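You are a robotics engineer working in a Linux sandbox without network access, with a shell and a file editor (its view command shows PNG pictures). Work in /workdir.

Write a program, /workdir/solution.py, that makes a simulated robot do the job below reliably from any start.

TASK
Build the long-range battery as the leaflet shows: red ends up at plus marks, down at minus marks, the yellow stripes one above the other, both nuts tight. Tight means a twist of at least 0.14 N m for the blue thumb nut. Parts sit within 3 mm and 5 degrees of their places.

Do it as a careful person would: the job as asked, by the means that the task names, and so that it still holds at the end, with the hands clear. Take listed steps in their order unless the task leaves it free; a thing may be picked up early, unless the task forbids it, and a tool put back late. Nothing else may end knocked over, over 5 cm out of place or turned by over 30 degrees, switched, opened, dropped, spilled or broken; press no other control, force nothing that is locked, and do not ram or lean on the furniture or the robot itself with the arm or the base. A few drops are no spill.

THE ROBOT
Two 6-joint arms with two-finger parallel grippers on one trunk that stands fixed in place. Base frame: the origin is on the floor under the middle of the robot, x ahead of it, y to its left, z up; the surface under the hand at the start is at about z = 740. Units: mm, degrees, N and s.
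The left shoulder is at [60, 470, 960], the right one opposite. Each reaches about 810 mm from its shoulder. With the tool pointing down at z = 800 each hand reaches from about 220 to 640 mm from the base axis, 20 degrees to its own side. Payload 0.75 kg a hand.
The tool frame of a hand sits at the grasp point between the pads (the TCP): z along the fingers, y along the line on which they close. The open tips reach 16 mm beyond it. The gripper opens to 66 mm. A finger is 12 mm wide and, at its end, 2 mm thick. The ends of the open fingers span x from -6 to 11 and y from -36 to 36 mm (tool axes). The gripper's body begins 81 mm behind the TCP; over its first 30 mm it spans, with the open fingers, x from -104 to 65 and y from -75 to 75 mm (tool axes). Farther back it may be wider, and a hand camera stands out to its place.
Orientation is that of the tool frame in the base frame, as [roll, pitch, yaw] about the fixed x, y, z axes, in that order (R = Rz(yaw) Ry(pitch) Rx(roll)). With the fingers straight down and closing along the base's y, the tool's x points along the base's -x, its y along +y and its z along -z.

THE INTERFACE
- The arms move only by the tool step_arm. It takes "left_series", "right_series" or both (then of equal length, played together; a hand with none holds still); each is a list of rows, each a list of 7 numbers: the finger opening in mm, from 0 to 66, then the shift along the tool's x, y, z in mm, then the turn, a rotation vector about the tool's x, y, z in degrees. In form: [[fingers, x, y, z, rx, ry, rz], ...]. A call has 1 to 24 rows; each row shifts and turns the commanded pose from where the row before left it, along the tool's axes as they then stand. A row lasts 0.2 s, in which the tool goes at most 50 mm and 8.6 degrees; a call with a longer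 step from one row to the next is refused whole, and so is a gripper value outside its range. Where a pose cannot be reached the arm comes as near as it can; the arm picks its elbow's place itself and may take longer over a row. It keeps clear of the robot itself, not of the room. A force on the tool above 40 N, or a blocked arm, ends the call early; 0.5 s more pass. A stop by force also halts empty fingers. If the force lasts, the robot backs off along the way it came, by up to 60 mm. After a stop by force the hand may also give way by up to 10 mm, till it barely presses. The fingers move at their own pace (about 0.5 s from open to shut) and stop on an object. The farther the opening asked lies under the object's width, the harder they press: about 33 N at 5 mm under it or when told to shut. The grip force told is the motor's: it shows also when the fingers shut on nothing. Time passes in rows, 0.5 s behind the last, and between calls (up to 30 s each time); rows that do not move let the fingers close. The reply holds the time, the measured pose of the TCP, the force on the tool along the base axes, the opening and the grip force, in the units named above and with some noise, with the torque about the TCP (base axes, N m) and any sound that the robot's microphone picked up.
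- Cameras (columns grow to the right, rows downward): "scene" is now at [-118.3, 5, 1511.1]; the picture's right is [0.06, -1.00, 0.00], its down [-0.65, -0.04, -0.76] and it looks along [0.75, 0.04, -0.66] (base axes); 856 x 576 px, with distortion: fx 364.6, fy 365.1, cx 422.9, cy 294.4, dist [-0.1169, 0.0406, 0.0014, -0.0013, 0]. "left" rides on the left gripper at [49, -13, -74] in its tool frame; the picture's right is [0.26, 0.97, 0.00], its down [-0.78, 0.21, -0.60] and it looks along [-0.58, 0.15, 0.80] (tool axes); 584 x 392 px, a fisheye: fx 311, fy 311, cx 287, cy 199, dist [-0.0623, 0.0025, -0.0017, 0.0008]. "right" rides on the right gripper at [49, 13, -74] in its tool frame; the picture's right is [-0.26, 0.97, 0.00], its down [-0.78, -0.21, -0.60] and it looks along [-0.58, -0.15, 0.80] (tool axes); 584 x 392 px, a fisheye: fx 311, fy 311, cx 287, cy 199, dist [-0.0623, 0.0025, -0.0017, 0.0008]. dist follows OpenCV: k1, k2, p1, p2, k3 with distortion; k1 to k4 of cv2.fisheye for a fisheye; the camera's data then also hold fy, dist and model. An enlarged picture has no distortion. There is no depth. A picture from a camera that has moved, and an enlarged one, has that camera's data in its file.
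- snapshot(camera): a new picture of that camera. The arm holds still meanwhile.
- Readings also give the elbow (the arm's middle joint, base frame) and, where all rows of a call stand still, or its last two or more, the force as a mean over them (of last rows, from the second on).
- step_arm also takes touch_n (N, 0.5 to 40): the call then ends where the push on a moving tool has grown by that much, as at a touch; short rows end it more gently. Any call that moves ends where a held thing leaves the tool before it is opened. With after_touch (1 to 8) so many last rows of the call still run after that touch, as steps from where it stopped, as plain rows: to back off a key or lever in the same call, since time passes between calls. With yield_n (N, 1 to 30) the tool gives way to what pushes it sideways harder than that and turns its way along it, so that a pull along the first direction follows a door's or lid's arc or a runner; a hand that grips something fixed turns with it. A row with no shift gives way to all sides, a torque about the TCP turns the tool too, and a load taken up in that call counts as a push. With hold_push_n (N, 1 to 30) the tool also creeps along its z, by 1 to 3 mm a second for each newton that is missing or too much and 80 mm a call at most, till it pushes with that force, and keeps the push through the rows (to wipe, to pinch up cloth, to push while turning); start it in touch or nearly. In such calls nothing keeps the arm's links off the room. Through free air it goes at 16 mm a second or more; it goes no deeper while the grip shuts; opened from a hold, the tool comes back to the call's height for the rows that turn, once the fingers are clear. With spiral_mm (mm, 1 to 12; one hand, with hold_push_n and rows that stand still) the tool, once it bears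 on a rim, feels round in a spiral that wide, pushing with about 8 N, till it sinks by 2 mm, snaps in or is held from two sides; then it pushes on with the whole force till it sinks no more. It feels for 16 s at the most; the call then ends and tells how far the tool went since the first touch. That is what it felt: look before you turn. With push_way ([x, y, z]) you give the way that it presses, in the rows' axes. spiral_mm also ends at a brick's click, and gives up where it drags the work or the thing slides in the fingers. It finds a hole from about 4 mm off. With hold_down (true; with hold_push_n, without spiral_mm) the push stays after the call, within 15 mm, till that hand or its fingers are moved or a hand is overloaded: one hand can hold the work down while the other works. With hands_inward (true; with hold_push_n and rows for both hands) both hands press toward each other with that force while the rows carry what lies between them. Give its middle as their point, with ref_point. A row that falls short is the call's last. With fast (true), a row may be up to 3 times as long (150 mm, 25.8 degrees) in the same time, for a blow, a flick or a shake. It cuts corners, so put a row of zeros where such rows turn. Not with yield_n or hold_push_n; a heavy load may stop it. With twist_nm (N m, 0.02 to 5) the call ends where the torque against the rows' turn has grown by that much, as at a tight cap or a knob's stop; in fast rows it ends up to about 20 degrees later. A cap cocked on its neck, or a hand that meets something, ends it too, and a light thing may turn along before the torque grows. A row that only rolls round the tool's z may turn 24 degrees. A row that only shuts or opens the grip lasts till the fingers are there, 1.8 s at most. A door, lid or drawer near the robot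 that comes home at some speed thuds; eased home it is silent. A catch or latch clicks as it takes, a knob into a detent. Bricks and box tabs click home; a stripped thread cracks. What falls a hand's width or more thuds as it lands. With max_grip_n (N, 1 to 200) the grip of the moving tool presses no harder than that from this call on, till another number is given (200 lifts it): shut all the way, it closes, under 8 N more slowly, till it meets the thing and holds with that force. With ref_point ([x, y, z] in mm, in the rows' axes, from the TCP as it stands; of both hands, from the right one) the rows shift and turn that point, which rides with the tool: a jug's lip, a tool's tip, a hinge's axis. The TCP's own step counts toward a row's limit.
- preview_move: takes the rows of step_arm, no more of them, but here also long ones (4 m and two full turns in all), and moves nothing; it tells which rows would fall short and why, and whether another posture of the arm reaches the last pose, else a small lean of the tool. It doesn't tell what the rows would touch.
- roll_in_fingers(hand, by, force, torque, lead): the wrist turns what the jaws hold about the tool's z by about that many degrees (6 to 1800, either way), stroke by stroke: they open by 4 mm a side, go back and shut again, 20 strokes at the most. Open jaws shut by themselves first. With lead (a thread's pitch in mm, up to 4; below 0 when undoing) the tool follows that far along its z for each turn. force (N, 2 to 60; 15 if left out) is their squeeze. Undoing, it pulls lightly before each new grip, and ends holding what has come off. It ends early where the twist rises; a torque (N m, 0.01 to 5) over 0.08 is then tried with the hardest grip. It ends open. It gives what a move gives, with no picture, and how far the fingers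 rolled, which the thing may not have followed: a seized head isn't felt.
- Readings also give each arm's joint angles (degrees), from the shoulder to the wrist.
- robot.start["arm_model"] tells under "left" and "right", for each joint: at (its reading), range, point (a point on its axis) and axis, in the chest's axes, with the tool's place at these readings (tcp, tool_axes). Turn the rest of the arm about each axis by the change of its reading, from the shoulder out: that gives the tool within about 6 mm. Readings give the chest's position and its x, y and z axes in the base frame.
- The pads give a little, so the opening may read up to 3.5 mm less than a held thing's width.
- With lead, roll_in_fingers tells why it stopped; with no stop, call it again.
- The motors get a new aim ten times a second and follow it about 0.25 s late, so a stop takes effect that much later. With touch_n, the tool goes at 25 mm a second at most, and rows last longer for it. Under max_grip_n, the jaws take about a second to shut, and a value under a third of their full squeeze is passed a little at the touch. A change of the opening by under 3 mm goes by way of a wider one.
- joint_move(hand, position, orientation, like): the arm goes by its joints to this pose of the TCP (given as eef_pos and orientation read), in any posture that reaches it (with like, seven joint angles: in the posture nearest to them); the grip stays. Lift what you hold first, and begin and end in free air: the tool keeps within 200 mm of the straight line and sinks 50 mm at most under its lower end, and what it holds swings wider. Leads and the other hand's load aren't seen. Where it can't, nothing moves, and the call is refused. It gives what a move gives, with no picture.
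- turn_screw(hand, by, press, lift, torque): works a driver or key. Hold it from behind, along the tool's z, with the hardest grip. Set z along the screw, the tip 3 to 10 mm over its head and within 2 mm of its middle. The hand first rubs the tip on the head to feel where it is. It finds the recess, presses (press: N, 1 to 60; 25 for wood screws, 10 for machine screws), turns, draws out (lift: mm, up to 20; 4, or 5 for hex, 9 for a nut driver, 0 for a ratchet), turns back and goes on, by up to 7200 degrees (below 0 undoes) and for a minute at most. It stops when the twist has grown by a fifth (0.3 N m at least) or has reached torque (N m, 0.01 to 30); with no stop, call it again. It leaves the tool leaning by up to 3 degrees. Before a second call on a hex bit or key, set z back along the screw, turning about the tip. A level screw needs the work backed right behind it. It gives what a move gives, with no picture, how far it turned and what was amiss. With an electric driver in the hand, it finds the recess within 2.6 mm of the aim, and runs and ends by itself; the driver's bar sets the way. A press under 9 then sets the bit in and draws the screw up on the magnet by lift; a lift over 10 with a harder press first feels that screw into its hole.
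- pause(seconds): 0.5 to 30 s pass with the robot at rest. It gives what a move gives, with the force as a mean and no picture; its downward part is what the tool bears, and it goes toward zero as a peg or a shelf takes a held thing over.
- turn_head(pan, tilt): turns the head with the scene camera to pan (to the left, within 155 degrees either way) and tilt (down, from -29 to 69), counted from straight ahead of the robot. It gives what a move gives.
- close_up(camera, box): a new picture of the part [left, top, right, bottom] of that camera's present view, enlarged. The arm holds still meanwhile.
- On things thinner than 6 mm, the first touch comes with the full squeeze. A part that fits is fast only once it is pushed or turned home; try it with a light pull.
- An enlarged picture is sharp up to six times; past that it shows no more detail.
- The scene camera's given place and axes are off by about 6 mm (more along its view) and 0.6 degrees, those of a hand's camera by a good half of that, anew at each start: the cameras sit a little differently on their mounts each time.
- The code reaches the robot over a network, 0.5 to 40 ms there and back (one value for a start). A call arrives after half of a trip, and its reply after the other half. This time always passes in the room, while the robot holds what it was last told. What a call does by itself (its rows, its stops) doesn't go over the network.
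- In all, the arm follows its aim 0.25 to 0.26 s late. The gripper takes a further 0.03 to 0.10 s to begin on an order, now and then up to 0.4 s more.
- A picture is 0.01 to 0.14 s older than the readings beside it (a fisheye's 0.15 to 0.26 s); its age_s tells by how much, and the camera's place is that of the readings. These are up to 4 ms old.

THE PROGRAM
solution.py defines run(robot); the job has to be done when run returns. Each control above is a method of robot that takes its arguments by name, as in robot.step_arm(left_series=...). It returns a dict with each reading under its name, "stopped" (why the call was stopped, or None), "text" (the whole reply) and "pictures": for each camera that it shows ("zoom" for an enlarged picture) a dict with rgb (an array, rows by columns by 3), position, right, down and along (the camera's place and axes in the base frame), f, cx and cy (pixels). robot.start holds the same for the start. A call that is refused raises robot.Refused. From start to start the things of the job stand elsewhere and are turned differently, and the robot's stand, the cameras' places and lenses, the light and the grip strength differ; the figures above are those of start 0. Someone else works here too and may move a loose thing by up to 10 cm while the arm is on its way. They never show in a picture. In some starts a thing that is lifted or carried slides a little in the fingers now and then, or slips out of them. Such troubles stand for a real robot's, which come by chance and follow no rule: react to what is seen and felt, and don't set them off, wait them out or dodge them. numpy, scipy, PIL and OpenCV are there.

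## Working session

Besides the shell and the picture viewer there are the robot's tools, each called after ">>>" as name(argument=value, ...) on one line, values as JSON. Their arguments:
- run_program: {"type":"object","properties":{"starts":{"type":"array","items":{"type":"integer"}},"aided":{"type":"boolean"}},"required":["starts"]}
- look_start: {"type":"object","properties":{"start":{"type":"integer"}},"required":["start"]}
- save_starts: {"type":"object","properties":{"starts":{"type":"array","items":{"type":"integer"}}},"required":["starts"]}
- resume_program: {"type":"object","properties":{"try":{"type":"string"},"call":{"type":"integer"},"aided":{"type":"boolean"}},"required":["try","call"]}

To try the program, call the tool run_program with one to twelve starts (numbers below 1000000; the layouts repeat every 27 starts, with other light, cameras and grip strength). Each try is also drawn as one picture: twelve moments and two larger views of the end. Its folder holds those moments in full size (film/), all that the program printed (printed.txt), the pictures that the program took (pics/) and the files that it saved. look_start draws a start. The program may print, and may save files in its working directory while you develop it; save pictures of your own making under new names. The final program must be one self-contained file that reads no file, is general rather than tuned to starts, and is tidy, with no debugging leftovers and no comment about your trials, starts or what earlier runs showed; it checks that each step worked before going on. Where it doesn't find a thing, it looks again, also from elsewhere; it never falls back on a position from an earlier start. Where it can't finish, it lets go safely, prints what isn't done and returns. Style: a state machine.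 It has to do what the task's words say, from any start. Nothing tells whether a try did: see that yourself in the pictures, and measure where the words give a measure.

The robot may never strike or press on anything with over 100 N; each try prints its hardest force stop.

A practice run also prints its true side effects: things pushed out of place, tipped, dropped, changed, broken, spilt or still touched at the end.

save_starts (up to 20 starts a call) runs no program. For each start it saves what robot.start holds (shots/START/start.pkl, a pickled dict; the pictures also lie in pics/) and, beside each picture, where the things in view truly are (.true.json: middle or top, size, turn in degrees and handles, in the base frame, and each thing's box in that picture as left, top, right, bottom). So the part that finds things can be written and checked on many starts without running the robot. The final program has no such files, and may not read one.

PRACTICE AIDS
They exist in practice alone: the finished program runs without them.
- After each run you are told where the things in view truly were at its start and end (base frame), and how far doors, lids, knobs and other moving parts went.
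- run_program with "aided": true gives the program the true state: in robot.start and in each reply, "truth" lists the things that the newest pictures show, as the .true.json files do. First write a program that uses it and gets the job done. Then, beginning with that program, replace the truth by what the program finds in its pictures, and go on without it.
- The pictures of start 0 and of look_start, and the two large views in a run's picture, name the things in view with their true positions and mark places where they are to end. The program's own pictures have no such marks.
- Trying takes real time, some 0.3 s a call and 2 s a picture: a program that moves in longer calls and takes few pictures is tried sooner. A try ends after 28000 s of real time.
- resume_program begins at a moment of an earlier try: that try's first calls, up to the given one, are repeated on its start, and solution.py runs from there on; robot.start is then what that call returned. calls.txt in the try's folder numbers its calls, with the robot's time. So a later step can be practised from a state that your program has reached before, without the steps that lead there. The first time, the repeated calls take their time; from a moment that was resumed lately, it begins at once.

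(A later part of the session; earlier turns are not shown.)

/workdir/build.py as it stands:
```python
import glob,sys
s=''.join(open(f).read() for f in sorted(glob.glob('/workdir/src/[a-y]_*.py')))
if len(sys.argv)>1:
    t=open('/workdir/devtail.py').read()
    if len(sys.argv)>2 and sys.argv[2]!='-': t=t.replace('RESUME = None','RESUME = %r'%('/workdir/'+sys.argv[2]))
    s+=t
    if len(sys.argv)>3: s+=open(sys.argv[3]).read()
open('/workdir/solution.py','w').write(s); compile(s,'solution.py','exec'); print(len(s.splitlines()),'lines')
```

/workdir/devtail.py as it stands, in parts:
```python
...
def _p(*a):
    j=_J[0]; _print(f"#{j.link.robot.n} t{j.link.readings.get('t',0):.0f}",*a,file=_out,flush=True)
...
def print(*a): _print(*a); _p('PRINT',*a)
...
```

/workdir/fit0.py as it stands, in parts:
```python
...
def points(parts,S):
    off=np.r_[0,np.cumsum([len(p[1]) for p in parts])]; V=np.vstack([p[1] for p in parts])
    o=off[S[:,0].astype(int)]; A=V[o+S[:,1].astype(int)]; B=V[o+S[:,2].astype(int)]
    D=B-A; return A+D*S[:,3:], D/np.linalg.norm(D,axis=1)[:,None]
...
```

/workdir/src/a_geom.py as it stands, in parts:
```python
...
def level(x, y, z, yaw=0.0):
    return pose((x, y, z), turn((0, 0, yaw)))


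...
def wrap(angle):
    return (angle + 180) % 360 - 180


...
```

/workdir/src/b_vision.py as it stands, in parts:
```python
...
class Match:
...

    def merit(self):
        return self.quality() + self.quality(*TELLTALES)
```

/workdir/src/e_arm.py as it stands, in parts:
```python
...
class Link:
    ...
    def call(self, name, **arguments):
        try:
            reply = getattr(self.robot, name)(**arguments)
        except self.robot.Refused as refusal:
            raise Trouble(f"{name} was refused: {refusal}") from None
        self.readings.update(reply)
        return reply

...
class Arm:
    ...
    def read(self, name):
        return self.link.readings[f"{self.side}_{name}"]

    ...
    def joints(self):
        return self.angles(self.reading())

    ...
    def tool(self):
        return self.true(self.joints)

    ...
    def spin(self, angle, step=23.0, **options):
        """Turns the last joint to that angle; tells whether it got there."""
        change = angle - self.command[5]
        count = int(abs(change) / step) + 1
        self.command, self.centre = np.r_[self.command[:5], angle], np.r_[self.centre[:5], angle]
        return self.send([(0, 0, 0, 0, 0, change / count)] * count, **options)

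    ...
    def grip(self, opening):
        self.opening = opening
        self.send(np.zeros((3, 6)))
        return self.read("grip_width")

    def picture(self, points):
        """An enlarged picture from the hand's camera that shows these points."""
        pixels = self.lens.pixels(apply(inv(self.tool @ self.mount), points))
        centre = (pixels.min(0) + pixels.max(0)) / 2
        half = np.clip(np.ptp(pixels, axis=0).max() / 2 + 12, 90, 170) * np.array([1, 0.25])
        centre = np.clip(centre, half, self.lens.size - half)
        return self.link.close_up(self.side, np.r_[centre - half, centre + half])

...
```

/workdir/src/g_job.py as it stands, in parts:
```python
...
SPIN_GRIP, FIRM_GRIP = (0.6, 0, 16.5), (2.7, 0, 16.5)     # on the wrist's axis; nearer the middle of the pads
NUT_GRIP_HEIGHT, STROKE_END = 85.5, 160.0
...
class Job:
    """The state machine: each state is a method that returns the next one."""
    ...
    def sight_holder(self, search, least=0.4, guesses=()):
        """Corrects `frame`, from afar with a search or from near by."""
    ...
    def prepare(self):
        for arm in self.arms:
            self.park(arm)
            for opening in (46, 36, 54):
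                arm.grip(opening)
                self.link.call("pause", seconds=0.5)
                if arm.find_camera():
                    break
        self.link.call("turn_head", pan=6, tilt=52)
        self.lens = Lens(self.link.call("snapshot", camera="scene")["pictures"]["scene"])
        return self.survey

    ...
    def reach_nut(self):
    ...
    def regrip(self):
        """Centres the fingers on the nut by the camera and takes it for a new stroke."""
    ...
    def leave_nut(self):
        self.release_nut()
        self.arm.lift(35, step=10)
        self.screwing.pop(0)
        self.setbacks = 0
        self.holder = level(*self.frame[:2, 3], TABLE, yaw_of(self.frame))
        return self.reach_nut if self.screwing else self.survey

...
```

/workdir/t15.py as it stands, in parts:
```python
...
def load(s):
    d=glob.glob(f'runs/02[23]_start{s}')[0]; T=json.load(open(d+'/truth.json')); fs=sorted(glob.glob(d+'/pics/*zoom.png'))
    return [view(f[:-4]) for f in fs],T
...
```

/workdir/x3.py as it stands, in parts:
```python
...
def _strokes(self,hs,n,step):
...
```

```bash
cd /workdir && cat > t19.py <<'E'
import pickle,sys,numpy as np
def log(run):
    f=open(f'runs/{run}/log.pkl','rb'); out=[]
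    while 1:
        try: out.append(pickle.load(f))
        except EOFError: return out
if __name__=='__main__':
  for run,side,a in (('030_start3','right',668),('030_start0','left',626),('030_start5','right',601)):
    L=log(run)
    print(run,'idle',[r[side+'_moment'][2] for n,nm,kw,r in L if a<n<=a+8])
    for n,nm,kw,r in L:
        if a+20<n<a+62 and nm=='step_arm' and r[side+'_grip_width']<20: print(n,r[side+'_finger_force'],r[side+'_wrist_force'],r[side+'_moment'],r[side+'_grip_width'],r[side+'_joint angles'][-1],r[side+'_eef_pos'])
E
python3 t19.py; ls runs/030_start3 | grep -v "^o\|^s0"; cat runs/030_start3/*.txt | grep -i "nut" | tail -5 | cut -c1-400
```

```text
030_start3 idle [0.08, 0.11, 0.1, 0.14, 0.09, 0.09, 0.08, 0.08]
692 26.3 [0.7, 1.5, 0.3] [-0.11, 0.02, -0.1] 17.7 -159.6 [295.0, -29.2, 840.3]
693 26.3 [0.8, 2.7, 0.3] [0.0, 0.11, 0.13] 17.7 -152.4 [294.5, -28.9, 840.3]
694 25.7 [0.4, 2.0, 0.7] [0.11, 0.01, 0.12] 17.7 -144.3 [293.6, -28.7, 840.0]
695 26.0 [-0.1, 0.1, 0.2] [-0.03, 0.07, 0.17] 17.7 -136.4 [293.3, -28.3, 840.2]
696 25.9 [0.3, 1.1, 0.4] [-0.08, 0.09, 0.16] 17.7 -128.4 [293.0, -28.1, 840.2]
697 25.8 [-0.1, 1.0, -0.4] [-0.08, 0.04, 0.14] 17.7 -120.4 [292.8, -27.9, 840.3]
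698 26.3 [0.0, 0.4, -0.4] [-0.06, 0.08, 0.16] 17.7 -112.4 [291.9, -27.9, 840.3]
699 25.6 [-0.3, 2.0, 0.4] [-0.06, 0.05, 0.16] 17.7 -104.4 [292.1, -27.5, 840.3]
700 25.8 [0.2, 3.1, 0.7] [-0.05, 0.13, 0.21] 17.7 -96.4 [291.9, -27.5, 840.4]
701 25.6 [0.0, 2.6, 0.6] [-0.06, 0.09, 0.17] 17.7 -88.5 [291.9, -27.4, 840.4]
702 25.9 [-1.6, -1.0, 0.0] [0.03, 0.11, 0.16] 17.7 -80.7 [291.5, -27.5, 840.5]
703 25.9 [-3.2, -2.4, 0.1] [0.09, 0.06, 0.18] 17.7 -72.8 [291.3, -27.2, 840.6]
704 26.2 [-0.3, 2.6, 0.4] [-0.07, 0.07, 0.16] 17.7 -72.3 [291.2, -27.2, 840.6]
712 25.6 [1.0, 1.6, 0.8] [0.12, -0.02, 0.0] 17.7 -160.0 [291.1, -32.6, 841.2]
713 25.9 [2.7, 5.1, 0.3] [-0.12, -0.02, 0.2] 17.7 -152.8 [290.3, -32.5, 841.4]
714 25.8 [-0.5, 0.4, -0.1] [0.08, -0.08, 0.14] 17.7 -144.5 [289.9, -32.4, 841.5]
715 25.9 [1.7, 2.1, -0.2] [-0.02, -0.1, 0.19] 17.2 -136.6 [290.0, -32.1, 841.6]
716 25.4 [4.0, 6.1, 0.5] [-0.13, -0.06, 0.21] 17.5 -129.1 [290.1, -32.1, 841.6]
717 26.3 [-0.3, 0.9, 0.2] [0.1, -0.02, 0.17] 17.5 -120.9 [288.9, -32.1, 841.4]
718 25.7 [0.0, 0.4, -0.5] [0.14, -0.05, 0.21] 17.7 -112.7 [288.9, -32.3, 841.4]
719 26.1 [1.5, 6.5, 0.1] [-0.14, 0.13, 0.19] 17.7 -104.7 [288.5, -32.4, 841.5]
720 25.7 [-0.1, 1.1, -0.3] [-0.06, -0.02, 0.28] 17.7 -97.0 [287.8, -32.5, 841.7]
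721 25.7 [1.9, 3.9, -0.6] [-0.12, 0.0, 0.19] 17.7 -88.6 [288.7, -32.5, 841.7]
722 26.2 [-1.0, 0.9, -0.8] [0.08, -0.01, 0.11] 17.7 -80.6 [288.4, -32.5, 841.8]
723 26.2 [0.2, 1.1, 0.4] [0.03, 0.09, 0.2] 17.5 -72.5 [288.5, -32.3, 841.9]
724 26.1 [-0.7, 1.5, 0.5] [-0.09, -0.09, 0.05] 17.5 -72.3 [288.4, -32.3, 841.9]
030_start0 idle [0.11, 0.11, 0.07, 0.07, 0.06, 0.04, 0.11, 0.08]
647 33.0 [2.9, -3.9, -0.9] [0.08, 0.11, 0.14] 17.5 152.4 [327.7, 176.3, 842.8]
648 33.0 [2.7, -4.5, -0.3] [0.11, -0.06, 0.11] 17.5 144.0 [328.1, 176.6, 842.8]
649 32.8 [0.1, -2.1, -0.1] [-0.15, 0.07, 0.18] 17.5 136.6 [328.2, 176.8, 842.8]
650 33.7 [2.5, -2.1, -0.3] [0.07, 0.16, 0.14] 17.5 128.3 [327.9, 177.3, 842.8]
651 33.2 [0.2, -1.8, 0.1] [-0.15, -0.03, 0.18] 17.5 120.7 [328.0, 177.5, 842.8]
652 33.1 [0.3, -1.7, 0.5] [-0.14, 0.0, 0.2] 17.5 112.7 [328.3, 177.6, 842.8]
653 33.2 [-0.3, -1.2, 0.4] [-0.1, -0.17, 0.11] 17.5 104.3 [328.1, 178.0, 842.9]
654 32.8 [2.9, -3.4, 0.2] [0.11, 0.07, 0.18] 17.5 96.6 [328.1, 178.1, 842.9]
655 32.6 [2.2, -2.9, -0.7] [0.11, -0.01, 0.17] 17.5 88.4 [328.3, 177.9, 842.9]
656 32.9 [3.3, -2.7, -0.7] [0.09, 0.07, 0.2] 17.5 80.4 [327.9, 178.2, 842.9]
657 33.2 [1.7, -3.4, 0.3] [-0.09, -0.02, 0.24] 17.5 72.8 [328.1, 178.0, 842.9]
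658 32.2 [1.4, -1.5, -0.2] [0.06, 0.01, 0.1] 17.5 72.5 [328.1, 178.0, 842.9]
666 32.8 [0.4, -1.2, -0.1] [-0.04, -0.12, -0.08] 17.5 159.4 [324.8, 179.6, 842.1]
667 33.4 [3.6, -1.7, 0.7] [0.11, 0.17, 0.21] 17.5 152.5 [325.6, 179.4, 842.1]
668 32.8 [3.8, -3.3, -0.2] [0.06, 0.16, 0.24] 17.5 144.5 [326.1, 179.7, 842.0]
669 32.3 [0.5, -0.2, 0.2] [-0.1, -0.16, 0.22] 17.5 136.6 [325.7, 180.4, 842.1]
670 33.2 [2.5, -2.8, -1.0] [0.07, 0.12, 0.22] 17.5 128.7 [326.6, 180.2, 842.2]
671 33.3 [0.3, -1.0, 0.5] [-0.13, -0.14, 0.28] 17.5 120.4 [326.9, 180.3, 842.2]
672 32.9 [3.3, -2.6, 0.6] [0.04, -0.02, 0.28] 17.2 113.0 [327.7, 180.5, 841.9]
673 32.7 [2.3, -1.1, 0.8] [0.08, -0.06, 0.19] 17.2 104.6 [327.9, 180.6, 842.0]
674 33.0 [2.1, -1.2, -0.4] [-0.07, -0.06, 0.29] 17.5 96.9 [327.8, 180.9, 842.0]
030_start5 idle [0.08, 0.09, 0.05, 0.12, 0.07, 0.12, 0.1, 0.09]
622 31.7 [0.9, 1.8, -0.1] [-0.08, 0.01, 0.14] 17.4 -152.6 [296.8, -114.5, 837.5]
623 31.4 [1.0, 3.4, 0.6] [-0.25, 0.02, 0.2] 17.4 -144.8 [296.4, -113.9, 837.5]
624 31.6 [0.2, 1.2, 0.3] [-0.04, -0.03, 0.17] 17.4 -136.9 [296.0, -114.1, 837.6]
625 32.0 [-0.3, 0.4, -0.8] [0.05, -0.04, 0.17] 17.4 -128.4 [296.1, -113.8, 837.5]
626 31.7 [-0.1, 0.7, -0.5] [-0.06, 0.06, 0.19] 17.4 -120.8 [295.8, -113.7, 837.7]
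627 31.8 [-0.6, 0.8, 1.1] [0.25, -0.03, 0.24] 17.0 -112.6 [295.8, -113.6, 837.8]
628 32.3 [-2.3, -1.3, -0.1] [0.23, -0.1, 0.22] 17.0 -104.9 [295.3, -113.2, 837.9]
629 31.9 [-1.6, -0.2, -0.1] [0.14, -0.11, 0.22] 17.4 -96.7 [295.4, -113.6, 838.0]
630 31.8 [0.6, 0.5, 0.0] [0.02, 0.01, 0.18] 17.4 -88.5 [295.7, -113.2, 838.1]
631 32.5 [0.6, 2.7, 0.0] [0.02, -0.07, 0.21] 17.4 -80.8 [295.5, -112.4, 837.9]
632 32.4 [-0.2, 1.5, -1.2] [0.09, 0.0, 0.16] 17.4 -72.8 [295.3, -112.7, 838.0]
633 32.2 [-0.3, 1.5, -0.2] [0.03, -0.08, 0.1] 17.4 -72.6 [295.4, -112.9, 838.0]
641 31.6 [1.3, 1.2, -0.4] [0.09, -0.04, -0.07] 17.4 -159.7 [295.0, -118.0, 839.8]
642 32.5 [0.9, 3.0, 0.1] [-0.02, -0.07, 0.24] 17.4 -152.8 [294.5, -117.8, 839.8]
643 31.9 [-0.4, 4.0, 0.9] [-0.09, 0.09, 0.23] 17.4 -144.7 [293.9, -117.2, 839.7]
644 32.3 [1.0, 1.5, -0.1] [0.18, 0.0, 0.21] 17.4 -136.5 [293.9, -117.1, 839.7]
645 32.5 [3.2, 5.5, -0.7] [-0.18, -0.02, 0.21] 17.4 -128.5 [293.6, -117.4, 839.7]
646 31.9 [1.6, 3.8, -0.5] [-0.1, 0.04, 0.32] 17.4 -121.0 [293.9, -117.3, 839.7]
647 31.8 [0.9, 2.7, -0.5] [0.1, -0.08, 0.23] 17.4 -112.6 [293.5, -117.3, 839.8]
648 31.8 [1.2, 1.8, 0.1] [-0.02, 0.08, 0.25] 17.4 -104.8 [293.8, -117.7, 840.0]
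649 32.6 [1.1, 4.1, -0.3] [-0.08, 0.1, 0.23] 17.4 -96.8 [293.8, -117.6, 840.0]
650 32.3 [1.3, 3.0, 0.0] [-0.08, 0.04, 0.21] 17.8 -88.6 [294.0, -117.5, 840.1]
651 31.8 [1.1, 2.9, 1.4] [0.1, -0.03, 0.2] 17.8 -80.6 [293.6, -117.2, 840.1]
652 32.1 [0.8, 1.6, -0.1] [0.0, -0.03, 0.19] 17.4 -72.8 [294.1, -117.7, 840.3]
653 32.8 [1.2, 1.9, -0.2] [0.03, -0.07, 0.18] 17.4 -72.7 [294.0, -117.7, 840.3]
calls.txt
dev.txt
film
film.png
log.pkl
pics
printed.txt
solution.py
nut built in
nut run down by 2049 degrees
nut built in
nut run down by 2300 degrees
reach_nut: the holder is not where it was
```

```bash
cd /workdir && python3 - <<'E'
s=open('src/e_arm.py').read()
s=s.replace('''        """An enlarged picture from the hand's camera that shows these points."""
''','''        """An enlarged picture from the hand's camera, at rest, that shows these points."""
        self.link.call("pause", seconds=0.5)
''')
open('src/e_arm.py','w').write(s)
s=open('src/g_job.py').read()
s=s.replace('''                self.link.call("pause", seconds=0.5)
''','')
open('src/g_job.py','w').write(s)
s=open('src/b_vision.py').read()
s=s.replace('''+ 4)


    def merit''','''+ 4)

    def merit''')
open('src/b_vision.py','w').write(s)
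E
cat > x2.py <<'E'
def _truth(job,tag):
    a=job.arm; mz=a.read('moment')[2]; F=a.read('wrist_force')
    r=job.link.call('close_up',camera=job.arm.side,box=[230,200,390,240])
    th=r['truth']; th=th['things'] if isinstance(th,dict) and 'things' in th else th
    if isinstance(th,dict): th=[t for v in th.values() for t in (v['things'] if isinstance(v,dict) else v)]
    h=[t for t in th if t['name']=='cell holder'][0]; l=[t for t in th if t['name']=='contact lid'][0]
    ns=sorted([t for t in th if t['name']=='blue thumb nut'],key=lambda t:t['centre'][1])
    if not hasattr(job,'h0'): job.h0=h; _p(ns)
    _p(tag,f"j6 {a.joints[5]:.0f} err {a.command[5]-a.joints[5]:.2f} Mz",mz,'F',F,'g',a.read('grip_width'),f"z {a.tool[2,3]:.1f} H",h['centre'][:2],h['yaw'],'lid t',l['tilt'],'rel',[round(wrap(n['yaw']-h['yaw']),1) for n in ns])
    return h['yaw']
def _look(self):
    axis=self.screwing[0][1].pose
    self.arm.grip(34); self.arm.spin(-STROKE_END)
    self.sight_holder(10,guesses=[self.frame @ axis @ level(0, 0, 0, -yaw) @ inv(axis) for yaw in (-20,-10,10,20,30,40,50,60,70,80,90)])
def _tighten(self):
    global NUT_GRIP_HEIGHT
    a=self.arm
    _truth(self,'begin')
    for rep in range(2):
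        self.regrip(); _truth(self,'slow start')
        for k in range(10):
            a.spin(a.command[5]+8,4.5); _truth(self,'fw')
    for step in (14,23):
        self.regrip(); _truth(self,f'start {step}')
        for k in range(2):
            a.spin(a.command[5]+step*3-1,step); _truth(self,'fw')
        _look(self)
    self.regrip(); _truth(self,'start fast')
    for k in range(2):
        a.spin(a.command[5]+50,51,fast=True); _truth(self,'fw')
    _look(self)
    NUT_GRIP_HEIGHT=83
    self.regrip(); _truth(self,'start deep')
    for k in range(4):
        a.spin(a.command[5]+20,7); _truth(self,'fw')
    _look(self)
    self.regrip(); _truth(self,'start undo')
    a.grip(34); a.spin(-20); a.grip(0)
    for k in range(22):
        a.spin(a.command[5]-6,4.5); _truth(self,'back')
    for k in range(30):
        a.spin(a.command[5]+6,4.5); _truth(self,'fw')
    _look(self)
    self.regrip(); _truth(self,'start roll')
    r=self.link.call('roll_in_fingers',hand=a.side,by=90,force=60,torque=0.4,lead=0.8); _p(r['text'][:600]); _truth(self,'rolled')
    return None
Job.tighten=_tighten
Job.recover=lambda s:None
E
ls runs/030_start3/s06*; python3 build.py dev runs/030_start3/s0668_tighten.pkl x2.py
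```

```text
runs/030_start3/s0602_recover.pkl
runs/030_start3/s0604_survey.pkl
runs/030_start3/s0609_choose.pkl
runs/030_start3/s0609_reach_nut.pkl
runs/030_start3/s0614_run_down.pkl
runs/030_start3/s0621_recover.pkl
runs/030_start3/s0623_survey.pkl
runs/030_start3/s0628_choose.pkl
runs/030_start3/s0628_reach_nut.pkl
runs/030_start3/s0633_run_down.pkl
runs/030_start3/s0646_reach_nut.pkl
runs/030_start3/s0654_recover.pkl
runs/030_start3/s0656_survey.pkl
runs/030_start3/s0662_choose.pkl
runs/030_start3/s0662_reach_nut.pkl
runs/030_start3/s0668_tighten.pkl
1706 lines
```

>>> resume_program(try="030_start3", call=668, aided=true)

```text
start 3: the program ran to its end; ended at 1125 s after 116 calls; force stops 0; side effects: lr nut1 is still touched; picture: runs/031_start3/film.png
truly, at the start (base frame, mm): cell holder middle [548.0, 39.0, 784.0], turned -81.0 degrees; teal cell middle [347.0, -283.0, 775.0], turned -118.0 degrees; teal cell middle [364.0, -126.0, 780.0], turned -112.0 degrees; teal cell middle [399.0, 244.0, 775.0], turned -43.0 degrees; teal cell middle [396.0, -48.0, 780.0], turned -112.0 degrees; teal cell middle [505.0, 154.0, 775.0], turned -152.0 degrees; teal cell middle [521.0, 256.0, 780.0], turned -78.0 degrees; contact lid middle [692.0, 362.0, 751.0], turned -149.0 degrees; blue thumb nut middle [606.0, -155.0, 747.0], turned -146.0 degrees; blue thumb nut middle [471.0, -268.0, 747.0], turned -6.0 degrees; cell rack middle [380.0, -87.0, 750.0], turned -112.0 degrees
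truly, at the end (base frame, mm): cell holder middle [310.0, 4.0, 784.0], turned -131.0 degrees; teal cell middle [310.0, -29.0, 779.0], turned -128.0 degrees; teal cell middle [309.0, 37.0, 779.0], turned -115.0 degrees; teal cell middle [342.0, 9.0, 779.0], turned -114.0 degrees; teal cell middle [326.0, -10.0, 779.0], turned -116.0 degrees; teal cell middle [293.0, 18.0, 779.0], turned 137.0 degrees; teal cell middle [277.0, -1.0, 779.0], turned 170.0 degrees; contact lid middle [310.0, 3.0, 825.0], turned -131.0 degrees; blue thumb nut middle [349.0, 35.0, 827.0], turned -59.0 degrees; blue thumb nut middle [285.0, -39.0, 827.0], turned 151.0 degrees; cell rack middle [379.0, -89.0, 750.0], turned -112.0 degrees; cell rack middle [512.0, 297.0, 750.0], turned -79.0 degrees
_tighten: step_arm was refused: row 1 steps farther than a row can; nothing moved
```

```bash
cd /workdir; cut -c1-220 runs/031_start3/dev.txt | grep -v "parts\|  spin"
```

```text
#2 t1044 [{'name': 'blue thumb nut', 'centre': [296.0, -24.0, 827.0], 'size': [19.0, 19.0, 14.0], 'yaw': -54.0, 'tilt': 0, 'foot_top_z': [820.0, 834.0]}, {'name': 'blue thumb nut', 'centre': [304.0, 74.0, 827.0], 'size':
#2 t1044 begin j6 -158 err -0.38 Mz -0.02 F [1.8, 1.3, 1.3] g 34.5 z 841.1 H [291.0, 26.0] -95.0 lid t 0 rel [41.0, 72.0]
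#6 t1047  see sight_holder q0.96 n741 s4 [296.2  24.4 739.8] d [-0.2  0.6  0.3] [-0.1  0.1 -0. ]
#7 t1049   grip 17.7 at [298.3 -28.3 840.8]
#8 t1049 slow start j6 -160 err -0.16 Mz 0.02 F [0.4, -0.7, 0.7] g 17.7 z 840.8 H [291.0, 26.0] -95.0 lid t 0 rel [41.0, 72.0]
#10 t1050 fw j6 -153 err 0.56 Mz 0.16 F [-1.2, 0.3, -0.8] g 17.7 z 840.7 H [291.0, 26.0] -95.0 lid t 0 rel [34.0, 72.0]
#12 t1050 fw j6 -145 err 0.62 Mz 0.17 F [0.9, 3.4, 1.8] g 17.7 z 840.6 H [291.0, 26.0] -95.0 lid t 0 rel [26.0, 72.0]
#14 t1051 fw j6 -137 err 0.82 Mz 0.19 F [0.1, 1.1, 0.0] g 17.7 z 840.5 H [291.0, 26.0] -95.0 lid t 0 rel [18.0, 72.0]
#16 t1052 fw j6 -129 err 0.75 Mz 0.21 F [-0.5, 1.1, 0.5] g 17.7 z 840.5 H [291.0, 25.0] -95.0 lid t 0 rel [10.0, 72.0]
#18 t1053 fw j6 -121 err 0.81 Mz 0.21 F [-0.1, 1.8, -0.2] g 17.7 z 840.5 H [291.0, 25.0] -95.0 lid t 0 rel [3.0, 72.0]
#20 t1054 fw j6 -113 err 0.79 Mz 0.13 F [1.6, 3.5, 0.0] g 17.7 z 840.7 H [291.0, 24.0] -95.0 lid t 0 rel [-5.0, 71.0]
#22 t1055 fw j6 -105 err 0.57 Mz 0.16 F [-2.1, -1.4, -0.2] g 17.7 z 840.7 H [292.0, 24.0] -96.0 lid t 0 rel [-12.0, 72.0]
#24 t1056 fw j6 -97 err 0.59 Mz 0.11 F [-3.0, -4.1, 0.0] g 17.7 z 840.7 H [292.0, 23.0] -97.0 lid t 0 rel [-19.0, 72.0]
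#26 t1057 fw j6 -89 err 0.91 Mz 0.18 F [0.1, 1.9, 0.2] g 17.7 z 840.7 H [292.0, 23.0] -97.0 lid t 0 rel [-27.0, 72.0]
#28 t1058 fw j6 -81 err 0.91 Mz 0.23 F [1.0, 1.5, 0.0] g 17.7 z 840.9 H [292.0, 23.0] -97.0 lid t 0 rel [-34.0, 72.0]
#33 t1062  see sight_holder q0.96 n733 s4 [296.6  21.3 739.8] d [ 0.4 -3.2 -0. ] [ 0.1  0.1 -2.4]
#38 t1066  see sight_holder q0.95 n725 s4 [296.5  21.3 739.8] d [-0.1  0.   0. ] [-0.1  0.   0.1]
#43 t1070  see sight_holder q0.94 n737 s4 [296.3  21.3 739.6] d [-0.2 -0.  -0.2] [-0.  -0.  -0.1]
#48 t1075  see sight_holder q0.95 n739 s4 [296.5  21.4 739.6] d [ 0.2  0.1 -0.1] [ 0.  -0.   0.1]
#53 t1079  see sight_holder q0.95 n737 s4 [296.3  21.3 739.9] d [-0.2 -0.1  0.3] [-0.  0. -0.]
#54 t1081   grip 17.7 at [296.9 -31.4 840.7]
#55 t1081 slow start j6 -160 err -0.39 Mz 0.05 F [1.1, 2.3, 0.4] g 17.7 z 840.7 H [292.0, 23.0] -97.0 lid t 0 rel [-34.0, 72.0]
#57 t1082 fw j6 -153 err 0.56 Mz 0.18 F [0.4, 0.4, 0.0] g 17.7 z 840.8 H [291.0, 22.0] -97.0 lid t 0 rel [-35.0, 72.0]
#59 t1083 fw j6 -145 err 0.52 Mz 0.2 F [0.9, 1.1, -0.4] g 17.5 z 840.8 H [291.0, 22.0] -97.0 lid t 0 rel [-39.0, 72.0]
#61 t1084 fw j6 -137 err 0.50 Mz 0.15 F [1.6, 4.4, 1.1] g 17.5 z 840.9 H [291.0, 22.0] -97.0 lid t 0 rel [-42.0, 72.0]
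#63 t1084 fw j6 -129 err 0.72 Mz 0.17 F [-0.2, 0.7, 0.5] g 17.5 z 841.0 H [291.0, 22.0] -98.0 lid t 0 rel [-43.0, 72.0]
#65 t1085 fw j6 -121 err 0.56 Mz 0.18 F [-0.2, 2.5, -0.4] g 17.7 z 841.1 H [291.0, 22.0] -98.0 lid t 0 rel [-45.0, 72.0]
#67 t1086 fw j6 -113 err 1.13 Mz 0.22 F [-0.6, 1.5, 0.5] g 17.7 z 841.1 H [291.0, 22.0] -98.0 lid t 0 rel [-51.0, 72.0]
#69 t1087 fw j6 -105 err 0.79 Mz 0.26 F [-0.4, 1.5, 0.6] g 17.7 z 841.3 H [292.0, 21.0] -99.0 lid t 0 rel [-57.0, 72.0]
#71 t1088 fw j6 -97 err 0.90 Mz 0.27 F [0.5, 2.2, 0.2] g 17.7 z 841.3 H [292.0, 21.0] -99.0 lid t 0 rel [-61.0, 72.0]
#73 t1089 fw j6 -89 err 0.81 Mz 0.13 F [0.3, 1.9, 0.1] g 17.7 z 841.5 H [292.0, 20.0] -101.0 lid t 0 rel [-60.0, 73.0]
#75 t1090 fw j6 -81 err 0.64 Mz 0.16 F [0.1, 0.5, -0.2] g 17.7 z 841.4 H [292.0, 20.0] -101.0 lid t 0 rel [-60.0, 73.0]
#80 t1094  see sight_holder q0.95 n737 s4 [296.7  18.5 739.6] d [ 0.4 -2.8 -0.3] [ 0.   0.  -3.5]
#85 t1099  see sight_holder q0.94 n741 s4 [296.8  18.5 739.9] d [0.1 0.  0.3] [ 0.   0.  -0.1]
#86 t1101   grip 17.5 at [294.  -35.  840.4]
#87 t1101 start 14 j6 -160 err -0.30 Mz -0.11 F [-0.9, 1.3, 0.2] g 17.5 z 840.4 H [292.0, 19.0] -100.0 lid t 0 rel [-61.0, 72.0]
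#89 t1102 fw j6 -120 err 0.93 Mz 0.18 F [0.6, 4.8, 0.4] g 17.7 z 840.6 H [291.0, 19.0] -101.0 lid t 0 rel [-70.0, 72.0]
#91 t1103 fw j6 -79 err 0.80 Mz 0.2 F [1.7, 4.0, -0.4] g 17.7 z 840.8 H [297.0, 15.0] -109.0 lid t 0 rel [-71.0, 72.0]
#95 t1106  see sight_holder q0.87 n739 s10 [302.   14.3 739.8] d [ 5.2 -4.3 -0.1] [ 0.   0.1 -8.4]
#99 t1110  see sight_holder q0.84 n757 s4 [301.6  14.3 739.5] d [-0.4  0.  -0.2] [-0.1 -0.   0. ]
#100 t1112   grip 17.7 at [292.1 -37.8 840.8]
#101 t1112 start 23 j6 -160 err -0.42 Mz -0.08 F [2.4, 6.2, -0.7] g 17.7 z 840.8 H [297.0, 15.0] -109.0 lid t 0 rel [-71.0, 72.0]
#103 t1113 fw j6 -93 err 0.87 Mz 0.18 F [2.4, 6.7, 0.7] g 17.7 z 841.2 H [299.0, 12.0] -112.0 lid t 0 rel [-78.0, 72.0]
#105 t1114 fw j6 -25 err 1.04 Mz 0.18 F [2.0, 6.7, -0.1] g 17.5 z 841.4 H [309.0, 4.0] -131.0 lid t 0 rel [-78.0, 72.0]
#109 t1119  see sight_holder q0.90 n601 s10 [313.9   3.2 739.9] d [ 12.3 -11.1   0.3] [  0.   -0.  -21.7]
#113 t1123  see sight_holder q0.87 n618 s4 [314.    3.3 739.9] d [0.1 0.1 0. ] [-0.   0.  -0.1]
#114 t1125   grip 17.2 at [287.7 -43.1 842.4]
#115 t1125 start fast j6 -160 err -0.09 Mz -0.03 F [1.9, 3.0, 0.2] g 17.2 z 842.4 H [310.0, 4.0] -131.0 lid t 1 rel [-78.0, 72.0]
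#115 t1125 PRINT _tighten: step_arm was refused: row 1 steps farther than a row can; nothing moved
```

```bash
cd /workdir && python3 - <<'E'
s=open('x2.py').read()
s=s[:s.index('def _tighten')]+'''def _strokes(self,n,tag):
    a=self.arm
    for rep in range(n):
        self.regrip()
        a.spin(a.command[5]+94,24); _truth(self,tag)
        _look(self)
def _tighten(self):
    global NUT_GRIP_HEIGHT,FIRM_GRIP
    a=self.arm; A,B=self.screwing[0][1],self.screwing[1][1]
    _truth(self,'begin')
    _strokes(self,4,'A')
    self.leave_nut(); self.reach_nut()
    _strokes(self,4,'B')
    self.screwing.append((self.tighten,A)); self.leave_nut(); self.reach_nut()
    _strokes(self,2,'A')
    NUT_GRIP_HEIGHT=83
    _strokes(self,2,'A deep')
    self.regrip(); _truth(self,'start undo')
    a.grip(34); a.spin(-50); a.grip(0)
    for k in range(18):
        a.spin(a.command[5]-6,4.5); _truth(self,'back')
    for k in range(24):
        a.spin(a.command[5]+6,4.5); _truth(self,'fw')
    _look(self)
    self.regrip(); _truth(self,'start roll')
    r=self.link.call('roll_in_fingers',hand=a.side,by=90,force=60,torque=0.4,lead=0.8); _p(r['text'][:900]); _truth(self,'rolled')
    return None
Job.tighten=_tighten
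Job.recover=lambda s:None
'''
open('x3.py','w').write(s)
E
python3 build.py dev runs/030_start3/s0668_tighten.pkl x3.py
```

```text
1701 lines
```

>>> resume_program(try="030_start3", call=668, aided=true)

```text
start 3: the program ran to its end; ended at 1234 s after 165 calls; force stops 0; side effects: lr nut1 is still touched; picture: runs/032_start3/film.png
truly, at the start (base frame, mm): cell holder middle [548.0, 39.0, 784.0], turned -81.0 degrees; teal cell middle [347.0, -283.0, 775.0], turned -118.0 degrees; teal cell middle [364.0, -126.0, 780.0], turned -112.0 degrees; teal cell middle [399.0, 244.0, 775.0], turned -43.0 degrees; teal cell middle [396.0, -48.0, 780.0], turned -112.0 degrees; teal cell middle [505.0, 154.0, 775.0], turned -152.0 degrees; teal cell middle [521.0, 256.0, 780.0], turned -78.0 degrees; contact lid middle [692.0, 362.0, 751.0], turned -149.0 degrees; blue thumb nut middle [606.0, -155.0, 747.0], turned -146.0 degrees; blue thumb nut middle [471.0, -268.0, 747.0], turned -6.0 degrees; cell rack middle [380.0, -87.0, 750.0], turned -112.0 degrees
truly, at the end (base frame, mm): cell holder middle [325.0, -8.0, 784.0], turned -137.0 degrees; teal cell middle [310.0, 8.0, 779.0], turned 131.0 degrees; teal cell middle [292.0, -9.0, 779.0], turned 164.0 degrees; contact lid middle [325.0, -8.0, 825.0], turned -137.0 degrees; blue thumb nut middle [367.0, 19.0, 827.0], turned -65.0 degrees; blue thumb nut middle [296.0, -48.0, 827.0], turned 138.0 degrees; cell rack middle [379.0, -89.0, 750.0], turned -112.0 degrees; cell rack middle [512.0, 297.0, 750.0], turned -79.0 degrees
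_tighten: stopped in row 4 (right hand): the held thing left the tool; the commanded pose is now the measured one
```

```bash
cd /workdir; cut -c1-200 runs/032_start3/dev.txt | grep -v "parts\|  spin\| see "; grep -c " see " runs/032_start3/dev.txt
```

```text
#2 t1044 [{'name': 'blue thumb nut', 'centre': [296.0, -24.0, 827.0], 'size': [19.0, 19.0, 14.0], 'yaw': -54.0, 'tilt': 0, 'foot_top_z': [820.0, 834.0]}, {'name': 'blue thumb nut', 'centre': [304.0, 7
#2 t1044 begin j6 -158 err -0.38 Mz -0.02 F [1.8, 1.3, 1.3] g 34.5 z 841.1 H [291.0, 26.0] -95.0 lid t 0 rel [41.0, 72.0]
#7 t1049   grip 17.7 at [298.3 -28.3 840.8]
#9 t1050 A j6 -67 err 1.02 Mz 0.19 F [-2.7, -1.5, -0.8] g 17.7 z 840.6 H [292.0, 22.0] -98.0 lid t 0 rel [-46.0, 72.0]
#28 t1068   grip 17.7 at [296.8 -31.9 839.8]
#30 t1070 A j6 -67 err 0.92 Mz 0.23 F [2.9, 5.9, 0.1] g 17.7 z 839.5 H [307.0, 17.0] -119.0 lid t 0 rel [-69.0, 72.0]
#39 t1080   grip 17.7 at [294.2 -33.9 840.2]
#41 t1081 A j6 -67 err 1.21 Mz 0.14 F [4.4, 8.9, 0.2] g 17.7 z 840.5 H [311.0, 12.0] -126.0 lid t 0 rel [-74.0, 72.0]
#50 t1091   grip 17.5 at [292.7 -37.1 840.3]
#52 t1092 A j6 -67 err 0.67 Mz 0.12 F [3.1, 6.7, -0.4] g 17.7 z 840.5 H [321.0, 1.0] -142.0 lid t 0 rel [-79.0, 72.0]
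#60 t1101 STATE reach_nut right
#75 t1130   grip 17.7 at [370.  23. 842.]
#77 t1131 B j6 -67 err 0.98 Mz 0.14 F [-4.1, 4.8, 0.3] g 17.7 z 843.0 H [321.0, 2.0] -140.0 lid t 0 rel [-79.0, 71.0]
#96 t1150   grip 17.7 at [368.7  27.3 840.7]
#98 t1151 B j6 -67 err 0.88 Mz 0.15 F [2.7, -3.0, -0.4] g 17.7 z 841.4 H [320.0, 4.0] -139.0 lid t 0 rel [-79.0, 72.0]
#107 t1162   grip 17.7 at [367.6  29.5 840.5]
#109 t1163 B j6 -66 err 0.38 Mz 0.14 F [6.5, -8.5, 0.4] g 17.7 z 840.8 H [320.0, 6.0] -138.0 lid t 0 rel [-79.0, 72.0]
#118 t1173   grip 17.7 at [366.4  32.9 840.7]
#120 t1174 B j6 -67 err 0.94 Mz 0.16 F [4.8, -3.0, 0.1] g 17.7 z 841.5 H [319.0, 8.0] -136.0 lid t 0 rel [-79.0, 71.0]
#128 t1184 STATE reach_nut left
#143 t1213   grip 17.5 at [293.7 -36.  842.9]
#145 t1215 A j6 -67 err 1.24 Mz 0.19 F [-0.2, -0.2, 0.1] g 17.7 z 843.0 H [322.0, 1.0] -143.0 lid t 0 rel [-84.0, 71.0]
#164 t1233   grip 17.7 at [290.4 -40.2 839.6]
#165 t1233 !! step_arm stopped in row 4 (right hand): the held thing left the tool; the commanded pose is now the 
#165 t1234 PRINT _tighten: stopped in row 4 (right hand): the held thing left the tool; the commanded pose is now the measured one
29
```

```bash
cd /workdir && grep -n -B6 -A8 "left the tool" runs/030_start0/dev.txt | cut -c1-200; grep -l "left the tool" runs/*/dev.txt runs/*/printed.txt; cat > t20.py <<'E'
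from t19 import *
import glob,os
for d in sorted(glob.glob('runs/*/log.pkl')):
    run=d.split('/')[1]
    try: L=log(run)
    except Exception as e: print(run,e); continue
    if not L or len(L[0])!=4: continue
    ff={s:[r[s+'_finger_force'] for n,nm,kw,r in L if r.get(s+'_finger_force',0)>10] for s in ('left','right')}
    print(run,{s:round(float(np.median(v)),1) for s,v in ff.items() if v})
L=log('030_start0')
for i,(n,nm,kw,r) in enumerate(L):
    if 'left the tool' in (r.get('stopped') or ''):
        for n,nm,kw,r in L[i-2:i+2]: print(n,nm,r['t'],[len(v) for k,v in kw.items() if 'series' in k],r['left_eef_pos'],r['right_eef_pos'],r['left_grip_width'],r['right_grip_width'],r['left_finger_force'],r['right_finger_force'],r['stopped'],r.get('sound'))
E
python3 t20.py
```

```text
16-#23 t39   move holder left c88 [564.9   6.5 740. ] [-45.  66.  45. -15.  33.  23.] -> [310. 130. 740.] [-41.  51.  74. -18.  86. 160.] None
17-#23 t39 STATE fetch left
18-#26 t51  see sight_holder q0.85 n503 s30 [565.5   6.5 738.7] d [ 0.6  0.1 -1.3] [0.1 0.1 0.1]
19-#28 t53  see sight_holder q0.93 n563 s10 [564.7   6.7 739.3] d [-0.9  0.2  0.6] [-0.1 -0.   0.1]
20-#30 t56   grip 3.9 at [528.1 -26.5 813. ]
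21-#31 t58 STATE carry left
22:#32 t58 !! step_arm stopped in row 8 (left hand): the held thing left the tool; the commanded pose is now the  
23:#32 t60 PRINT carry: stopped in row 8 (left hand): the held thing left the tool; the commanded pose is now the measured one
24-#32 t60 STATE recover left
25-#34 t62 STATE survey left
26-#39 t69   holder [545.1  -0.5] -151 [('rack', 384, 248), ('rack', 350, -4), ('lid', 567, 448), ('red-d', 405, 212), ('red-d', 326, -38), ('red-d', 375, 31), ('red-u', 462, 46), ('red-u', 582, 278),
27-#39 t69 STATE choose left
28-#39 t69   move holder left c100 [545.1  -0.5 740. ] [-49.  67.  40.  -0.  42.  -2.] -> [310. 130. 740.] [-70.  40.  94.  39.  42. -98.] None
29-#39 t69 STATE fetch left
30-#42 t82  see sight_holder q0.86 n474 s30 [546.5   0.4 740.8] d [1.5 0.9 0.8] [-0.1  0.3 -0.1]
31-#44 t84  see sight_holder q0.93 n436 s10 [545.3  -0.5 740. ] d [-1.2 -0.9 -0.8] [ 0.1 -0.2  0. ]
--
168-#285 t409 STATE choose left
169-#285 t409   move lid left c2 [567. 448. 740.] [ -4.  48.  85.   5.  31. -21.] -> [313.3 131.  815. ] [-50.  41.  80. -11.  70. 151.] [0. 0.]
170-#285 t409 STATE fetch left
171-#288 t414  see sight q0.91 n350 s30 [566.9 446.  740.2] d [-0.1 -2.   0.2] [0.3 0.2 0.1]
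172-#290 t416  see sight q0.91 n458 s12 [565.8 445.6 738.3] d [-1.1 -0.4 -1.9] [ 0.1  0.  -0.1]
173-#292 t420   grip 35.2 at [566.2 447.7 765.4]
174:#293 t420 !! step_arm stopped in row 6 (left hand): the held thing left the tool; the commanded pose is now the  
175:#293 t422 PRINT fetch: stopped in row 6 (left hand): the held thing left the tool; the commanded pose is now the measured one
176-#293 t422 STATE recover left
177-#295 t426 STATE survey left
178-#299 t430   holder [313.3 131.2] -105 [('rack', 383, 249), ('rack', 350, -3), ('lid', 566, 449), ('nut', 411, -139), ('nut', 466, -106)]
179-#299 t430 STATE choose left
180-#299 t430   move lid left c5 [566.  449.2 740. ] [ -4.  48.  85.   5.  31. -21.] -> [313.3 131.  815. ] [-50.  41.  80. -11.  70. 151.] [0. 0.]
181-#299 t430 STATE fetch left
182-#302 t435  see sight q0.90 n349 s30 [564.  447.1 738.4] d [-2.  -2.1 -1.6] [0.5 0.1 0.1]
183-#304 t437  see sight q0.92 n454 s12 [564.7 447.  738.2] d [ 0.7 -0.1 -0.2] [-0.2  0.1 -0. ]
runs/028_start6/dev.txt
runs/030_start0/dev.txt
runs/032_start3/dev.txt
runs/021_start5/printed.txt
runs/028_start6/printed.txt
runs/030_start0/printed.txt
runs/032_start3/printed.txt
024_start6 {'left': 33.0, 'right': 33.0}
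025_start6 {'left': 32.9}
026_start6 {'left': 32.9, 'right': 33.1}
028_start6 {'left': 32.5}
029_start6 {'left': 33.1, 'right': 33.0}
030_start0 {'left': 33.0, 'right': 33.0}
030_start1 {'left': 26.0, 'right': 26.1}
030_start3 {'left': 26.0, 'right': 26.0}
030_start5 {'left': 32.0, 'right': 32.0}
031_start3 {'right': 25.9}
032_start3 {'left': 25.9, 'right': 26.0}
30 step_arm 56.2 [3] [525.3, -29.6, 818.4] [300.1, -500.1, 991.1] 3.9 46.0 33.3 0.1 None None
31 step_arm 57.7 [5] [523.5, -28.5, 833.2] [300.1, -500.1, 991.1] 3.9 46.0 32.8 0.0 None None
32 step_arm 59.7 [24] [497.7, -2.5, 908.1] [300.1, -500.1, 991.1] 0.0 46.0 25.9 0.0 stopped in row 8 (left hand): the held thing left the tool; the commanded pose is now the measured one None
33 step_arm 61.1 [3] [499.2, -3.9, 908.7] [300.1, -500.1, 991.1] 26.0 46.0 0.1 0.1 None None
291 step_arm 418.0 [8] [563.2, 444.1, 770.5] [300.0, -500.1, 991.5] 59.8 46.0 0.1 0.0 None None
292 step_arm 419.7 [3] [562.3, 446.3, 769.1] [300.0, -500.1, 991.5] 35.2 46.0 32.8 0.1 None None
293 step_arm 422.0 [6] [562.7, 445.9, 796.6] [300.0, -500.1, 991.5] 0.0 46.0 25.0 0.1 stopped in row 6 (left hand): the held thing left the tool; the commanded pose is now the measured one None
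294 step_arm 423.3 [3] [562.7, 445.4, 796.5] [300.0, -500.1, 991.5] 26.0 46.0 0.0 0.1 None None
```

```bash
cd /workdir && for r in 024_start6 030_start0 030_start1 030_start3 030_start5; do echo $r; awk '/  move /{k=$4} /see sight q/{printf "%s:%s ",k,$5} /see sight_load/{printf "[%s] ",$5}' runs/$r/dev.txt; echo; done; grep -h "parts" runs/030_start0/dev.txt | head -8;  grep -h "parts" runs/030_start3/dev.txt | head -8; awk '/STATE start_nut/{c++} c==2' runs/030_start3/dev.txt | grep -v parts | cut -c1-150 | head -70
```

```text
024_start6
red-up:q0.85 red-up:q0.91 [q0.91] red-up:q0.89 red-up:q0.89 [q0.74] red-up:q0.90 red-up:q0.91 [q0.71] red-down:q0.82 red-down:q0.92 [q0.80] red-down:q0.81 red-down:q0.87 [q0.82] red-down:q0.87 red-down:q0.92 [q0.88] [q0.64] lid:q0.70 lid:q0.92 [q0.80] [q0.78] [q0.79] nut:q0.96 nut:q0.97 [q0.93] nut:q0.95 nut:q0.97 [q0.91] 
030_start0
red-up:q0.90 red-up:q0.92 [q0.72] red-up:q0.89 red-up:q0.93 [q0.73] red-up:q0.91 red-up:q0.94 [q0.81] red-down:q0.87 red-down:q0.94 [q0.83] red-down:q0.84 red-down:q0.92 [q0.90] red-down:q0.91 red-down:q0.87 [q0.80] lid:q0.91 lid:q0.91 lid:q0.90 lid:q0.92 [q0.70] nut:q0.96 nut:q0.96 [q0.88] nut:q0.95 nut:q0.97 [q0.94] [q0.95] nut:q0.96 nut:q0.97 [q0.87] nut:q0.94 nut:q0.97 [q0.89] 
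030_start1
red-up:q0.88 red-up:q0.91 [q0.79] red-up:q0.90 red-up:q0.88 [q0.86] red-up:q0.91 red-up:q0.82 [q0.83] red-down:q0.88 red-down:q0.91 [q0.79] red-down:q0.80 red-down:q0.95 [q0.84] red-down:q0.93 red-down:q0.96 [q0.87] lid:q0.70 lid:q0.84 [q0.84] 
030_start3
red-up:q0.90 red-up:q0.93 [q0.84] red-up:q0.90 red-up:q0.92 [q0.64] red-up:q0.89 red-up:q0.91 [q0.72] [q0.82] red-down:q0.88 red-down:q0.92 [q0.85] red-down:q0.89 red-down:q0.84 [q0.83] red-down:q0.87 red-down:q0.90 [q0.84] lid:q0.79 lid:q0.96 [q0.96] nut:q0.94 nut:q0.97 [q0.92] nut:q0.96 nut:q0.97 [q0.90] nut:q0.95 nut:q0.97 [q0.88] 
030_start5
red-up:q0.90 red-up:q0.93 [q0.71] red-up:q0.89 red-up:q0.91 [q0.34] [q0.25] [q0.29] [q0.37] [q0.26] [q0.38] [q0.57] [q0.82] red-up:q0.88 red-up:q0.90 [q0.80] red-down:q0.84 red-down:q0.87 [q0.79] red-down:q0.86 red-down:q0.86 [q0.70] red-down:q0.89 red-down:q0.83 [q0.88] [q0.53] lid:q0.88 lid:q0.96 [q0.86] nut:q0.96 nut:q0.97 [q0.93] nut:q0.95 nut:q0.97 [q0.90] 
#94 t168    parts [0.88] yaw -105.5
#124 t205    parts [0.76, 0.88] yaw -105.5
#168 t258    parts [0.72, 0.91, 0.87] yaw -105.5
#200 t301    parts [0.89, 0.9, 0.83, 0.97] yaw -105.6
#228 t337    parts [0.85, 0.87, 0.88, 0.97, 0.96] yaw -105.6
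#280 t401    parts [0.92, 0.88, 0.87, 0.84, 0.83, 0.91] yaw -105.6
#330 t472    parts [0.33, 0.0, 0.43, 0.0, 0.2, 0.0, 0.86] yaw -105.6
#424 t613    parts [0.0, 0.0, 0.33, 0.0, 0.0, 0.0, 0.87, 0.94] yaw -105.1
#95 t150    parts [0.89] yaw -91.7
#136 t207    parts [0.74, 0.87] yaw -92.0
#203 t282    parts [0.92, 0.89, 0.91] yaw -92.0
#254 t340    parts [0.92, 0.86, 0.92, 0.94] yaw -91.8
#295 t389    parts [0.89, 0.85, 0.89, 0.89, 0.96] yaw -91.7
#338 t440    parts [0.9, 0.91, 0.9, 0.91, 0.89, 0.95] yaw -92.0
#367 t481    parts [0.0, 0.0, 0.68, 0.76, 0.0, 0.8, 0.87] yaw -91.9
#415 t561    parts [0.0, 0.14, 0.0, 0.0, 0.0, 0.0, 0.87, 0.91] yaw -91.3
#501 t723 STATE start_nut left
#502 t728 STATE run_down left
#506 t734  see sight_holder q0.20 n661 s4 [296.   19.3 741.3] d [0.1 1.5 0.9] [0.  0.  0.2]
#506 t734 PRINT run_down: the holder is not where it was
#506 t734 STATE recover left
#508 t738 STATE survey left
#513 t746   holder [296.   19.4] -91 [('rack', 520, 297), ('rack', 385, -93)]
#513 t746 STATE choose left
#513 t746   move nut left c3 [453.6  49.7 740. ] [-46.  72.  37.  -1.  72. -16.] -> [306.3  67.2 821.1] [ -58.   43.   77.   -1.   62. -161.] [-49.   
#513 t746 STATE reach_nut left
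#517 t755  see sight_holder q0.89 n591 s25 [296.2  19.  740.8] d [ 0.2 -0.4  0.8] [-0.  -0.3 -0.2]
#518 t756 STATE run_down left
#521 t758  see sight_holder q0.86 n657 s4 [296.   18.5 740.7] d [-0.3 -0.5 -0.1] [-0.1 -0.   0.2]
#522 t760   grip 17.5 at [306.4  68.9 844.2]
#523 t769   spin True 159 Mz 0.06 g 17.2 trim [0.0, 0.0, 0.0] yaw -91.4
#527 t775  see sight_holder q0.19 n657 s4 [296.6  19.3 741.3] d [0.6 0.8 0.6] [0. 0. 0.]
#527 t775 PRINT run_down: the holder is not where it was
#527 t775 STATE recover left
#529 t779 STATE survey left
#534 t786   holder [296.2  19.6] -91 [('rack', 520, 297), ('rack', 385, -93)]
#534 t786 STATE choose left
#534 t786   move nut left c3 [453.6  49.7 740. ] [-46.  72.  37.  -1.  72. -16.] -> [306.3  67.2 821.1] [ -58.   43.   77.   -1.   62. -161.] [-49.   
#534 t786 STATE reach_nut left
#538 t795  see sight_holder q0.89 n586 s25 [296.9  19.1 740.5] d [ 0.6 -0.5  0.5] [ 0.2 -0.3 -0.3]
#539 t797 STATE run_down left
#542 t798  see sight_holder q0.86 n655 s4 [296.7  18.9 741. ] d [-0.2 -0.2  0.4] [-0.1 -0.1  0.4]
#543 t800   grip 17.5 at [307.2  69.3 844.2]
#544 t809   spin True 159 Mz 0.1 g 17.5 trim [0.0, 0.0, 0.0] yaw -91.3
#548 t814  see sight_holder q0.89 n655 s4 [298.1  19.5 740.7] d [ 1.4  0.6 -0.3] [-0.1  0.   1.1]
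#549 t816   grip 17.5 at [307.3  68.9 843.7]
#550 t825   spin True 159 Mz 0.12 g 17.5 trim [0.0, 0.0, 0.0] yaw -90.2
#554 t830  see sight_holder q0.28 n638 s4 [301.   17.7 741.4] d [ 3.  -1.8  0.7] [-0.  -0.1  2. ]
#554 t830 PRINT run_down: the holder is not where it was
#554 t830 STATE recover left
#556 t834 STATE survey left
#561 t842   holder [296.3  20.2] -92 [('rack', 520, 297), ('rack', 385, -93), ('nut', 363, 78)]
#561 t842 STATE choose left
#561 t842   move nut left c3 [453.6  49.7 740. ] [-46.  72.  37.  -1.  72. -16.] -> [306.3  67.2 821.1] [ -58.   43.   77.   -1.   62. -161.] [-49.   
#561 t842 STATE reach_nut left
#565 t850  see sight_holder q0.89 n590 s25 [297.8  19.5 740.5] d [ 1.5 -0.7  0.5] [ 0.2 -0.2 -0.4]
#566 t852 STATE run_down left
#569 t854  see sight_holder q0.87 n662 s4 [297.   19.7 740.8] d [-0.8  0.2  0.2] [-0.2 -0.1  0.4]
#570 t856   grip 17.5 at [307.3  69.3 842.7]
#571 t865   spin True 160 Mz 0.09 g 17.5 trim [0.0, 0.0, 0.0] yaw -91.6
#575 t870  see sight_holder q0.19 n659 s4 [298.1  19.5 741.1] d [ 1.1 -0.2  0.3] [0.  0.1 0. ]
#575 t870 PRINT run_down: the holder is not where it was
#575 t870 STATE recover left
#577 t874 STATE survey left
#582 t882   holder [296.9  20.1] -92 [('rack', 520, 297), ('rack', 385, -93)]
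#582 t882 STATE choose left
#582 t882   move nut left c3 [453.6  49.7 740. ] [-46.  72.  37.  -1.  72. -16.] -> [306.3  67.2 821.1] [ -58.   43.   77.   -1.   62. -161.] [-49.   
#582 t882 STATE reach_nut left
#586 t891  see sight_holder q0.90 n583 s25 [297.6  19.7 740.5] d [ 0.7 -0.4  0.4] [ 0.1 -0.3 -0.4]
#587 t892 STATE run_down left
#590 t894  see sight_holder q0.86 n665 s4 [297.   19.4 740.8] d [-0.6 -0.2  0.3] [-0.1 -0.   0.1]
#591 t896   grip 17.5 at [308.4  69.  842.8]
#592 t904   spin True 159 Mz 0.06 g 17.5 trim [0.0, 0.0, 0.0] yaw -92.6
#596 t910  see sight_holder q0.87 n649 s4 [301.2  19.6 740.6] d [ 4.2  0.1 -0.3] [0.2 0.  2.2]
#597 t912   grip 17.7 at [309.   69.3 842.7]
#598 t922   spin True 159 Mz 0.18 g 17.5 trim [0.0, 0.0, 0.0] yaw -90.4
#602 t927  see sight_holder q0.21 n655 s4 [301.4  19.8 740.8] d [0.2 0.3 0.2] [0.1 0.1 1.3]
#602 t927 PRINT run_down: the holder is not where it was
#602 t927 STATE recover left
#604 t931 STATE survey left
#609 t938   holder [297.3  21. ] -93 [('rack', 520, 297), ('rack', 385, -93)]
#609 t938 STATE choose left
#609 t938   move nut left c3 [453.6  49.7 740. ] [-46.  72.  37.  -1.  72. -16.] -> [306.3  67.2 821.1] [ -58.   43.   77.   -1.   62. -161.] [-49.   
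#609 t938 STATE reach_nut left
#613 t948  see sight_holder q0.90 n588 s25 [298.7  20.2 740.5] d [ 1.3 -0.8  0.4] [ 0.1 -0.4 -0.4]
#614 t949 STATE run_down left
```

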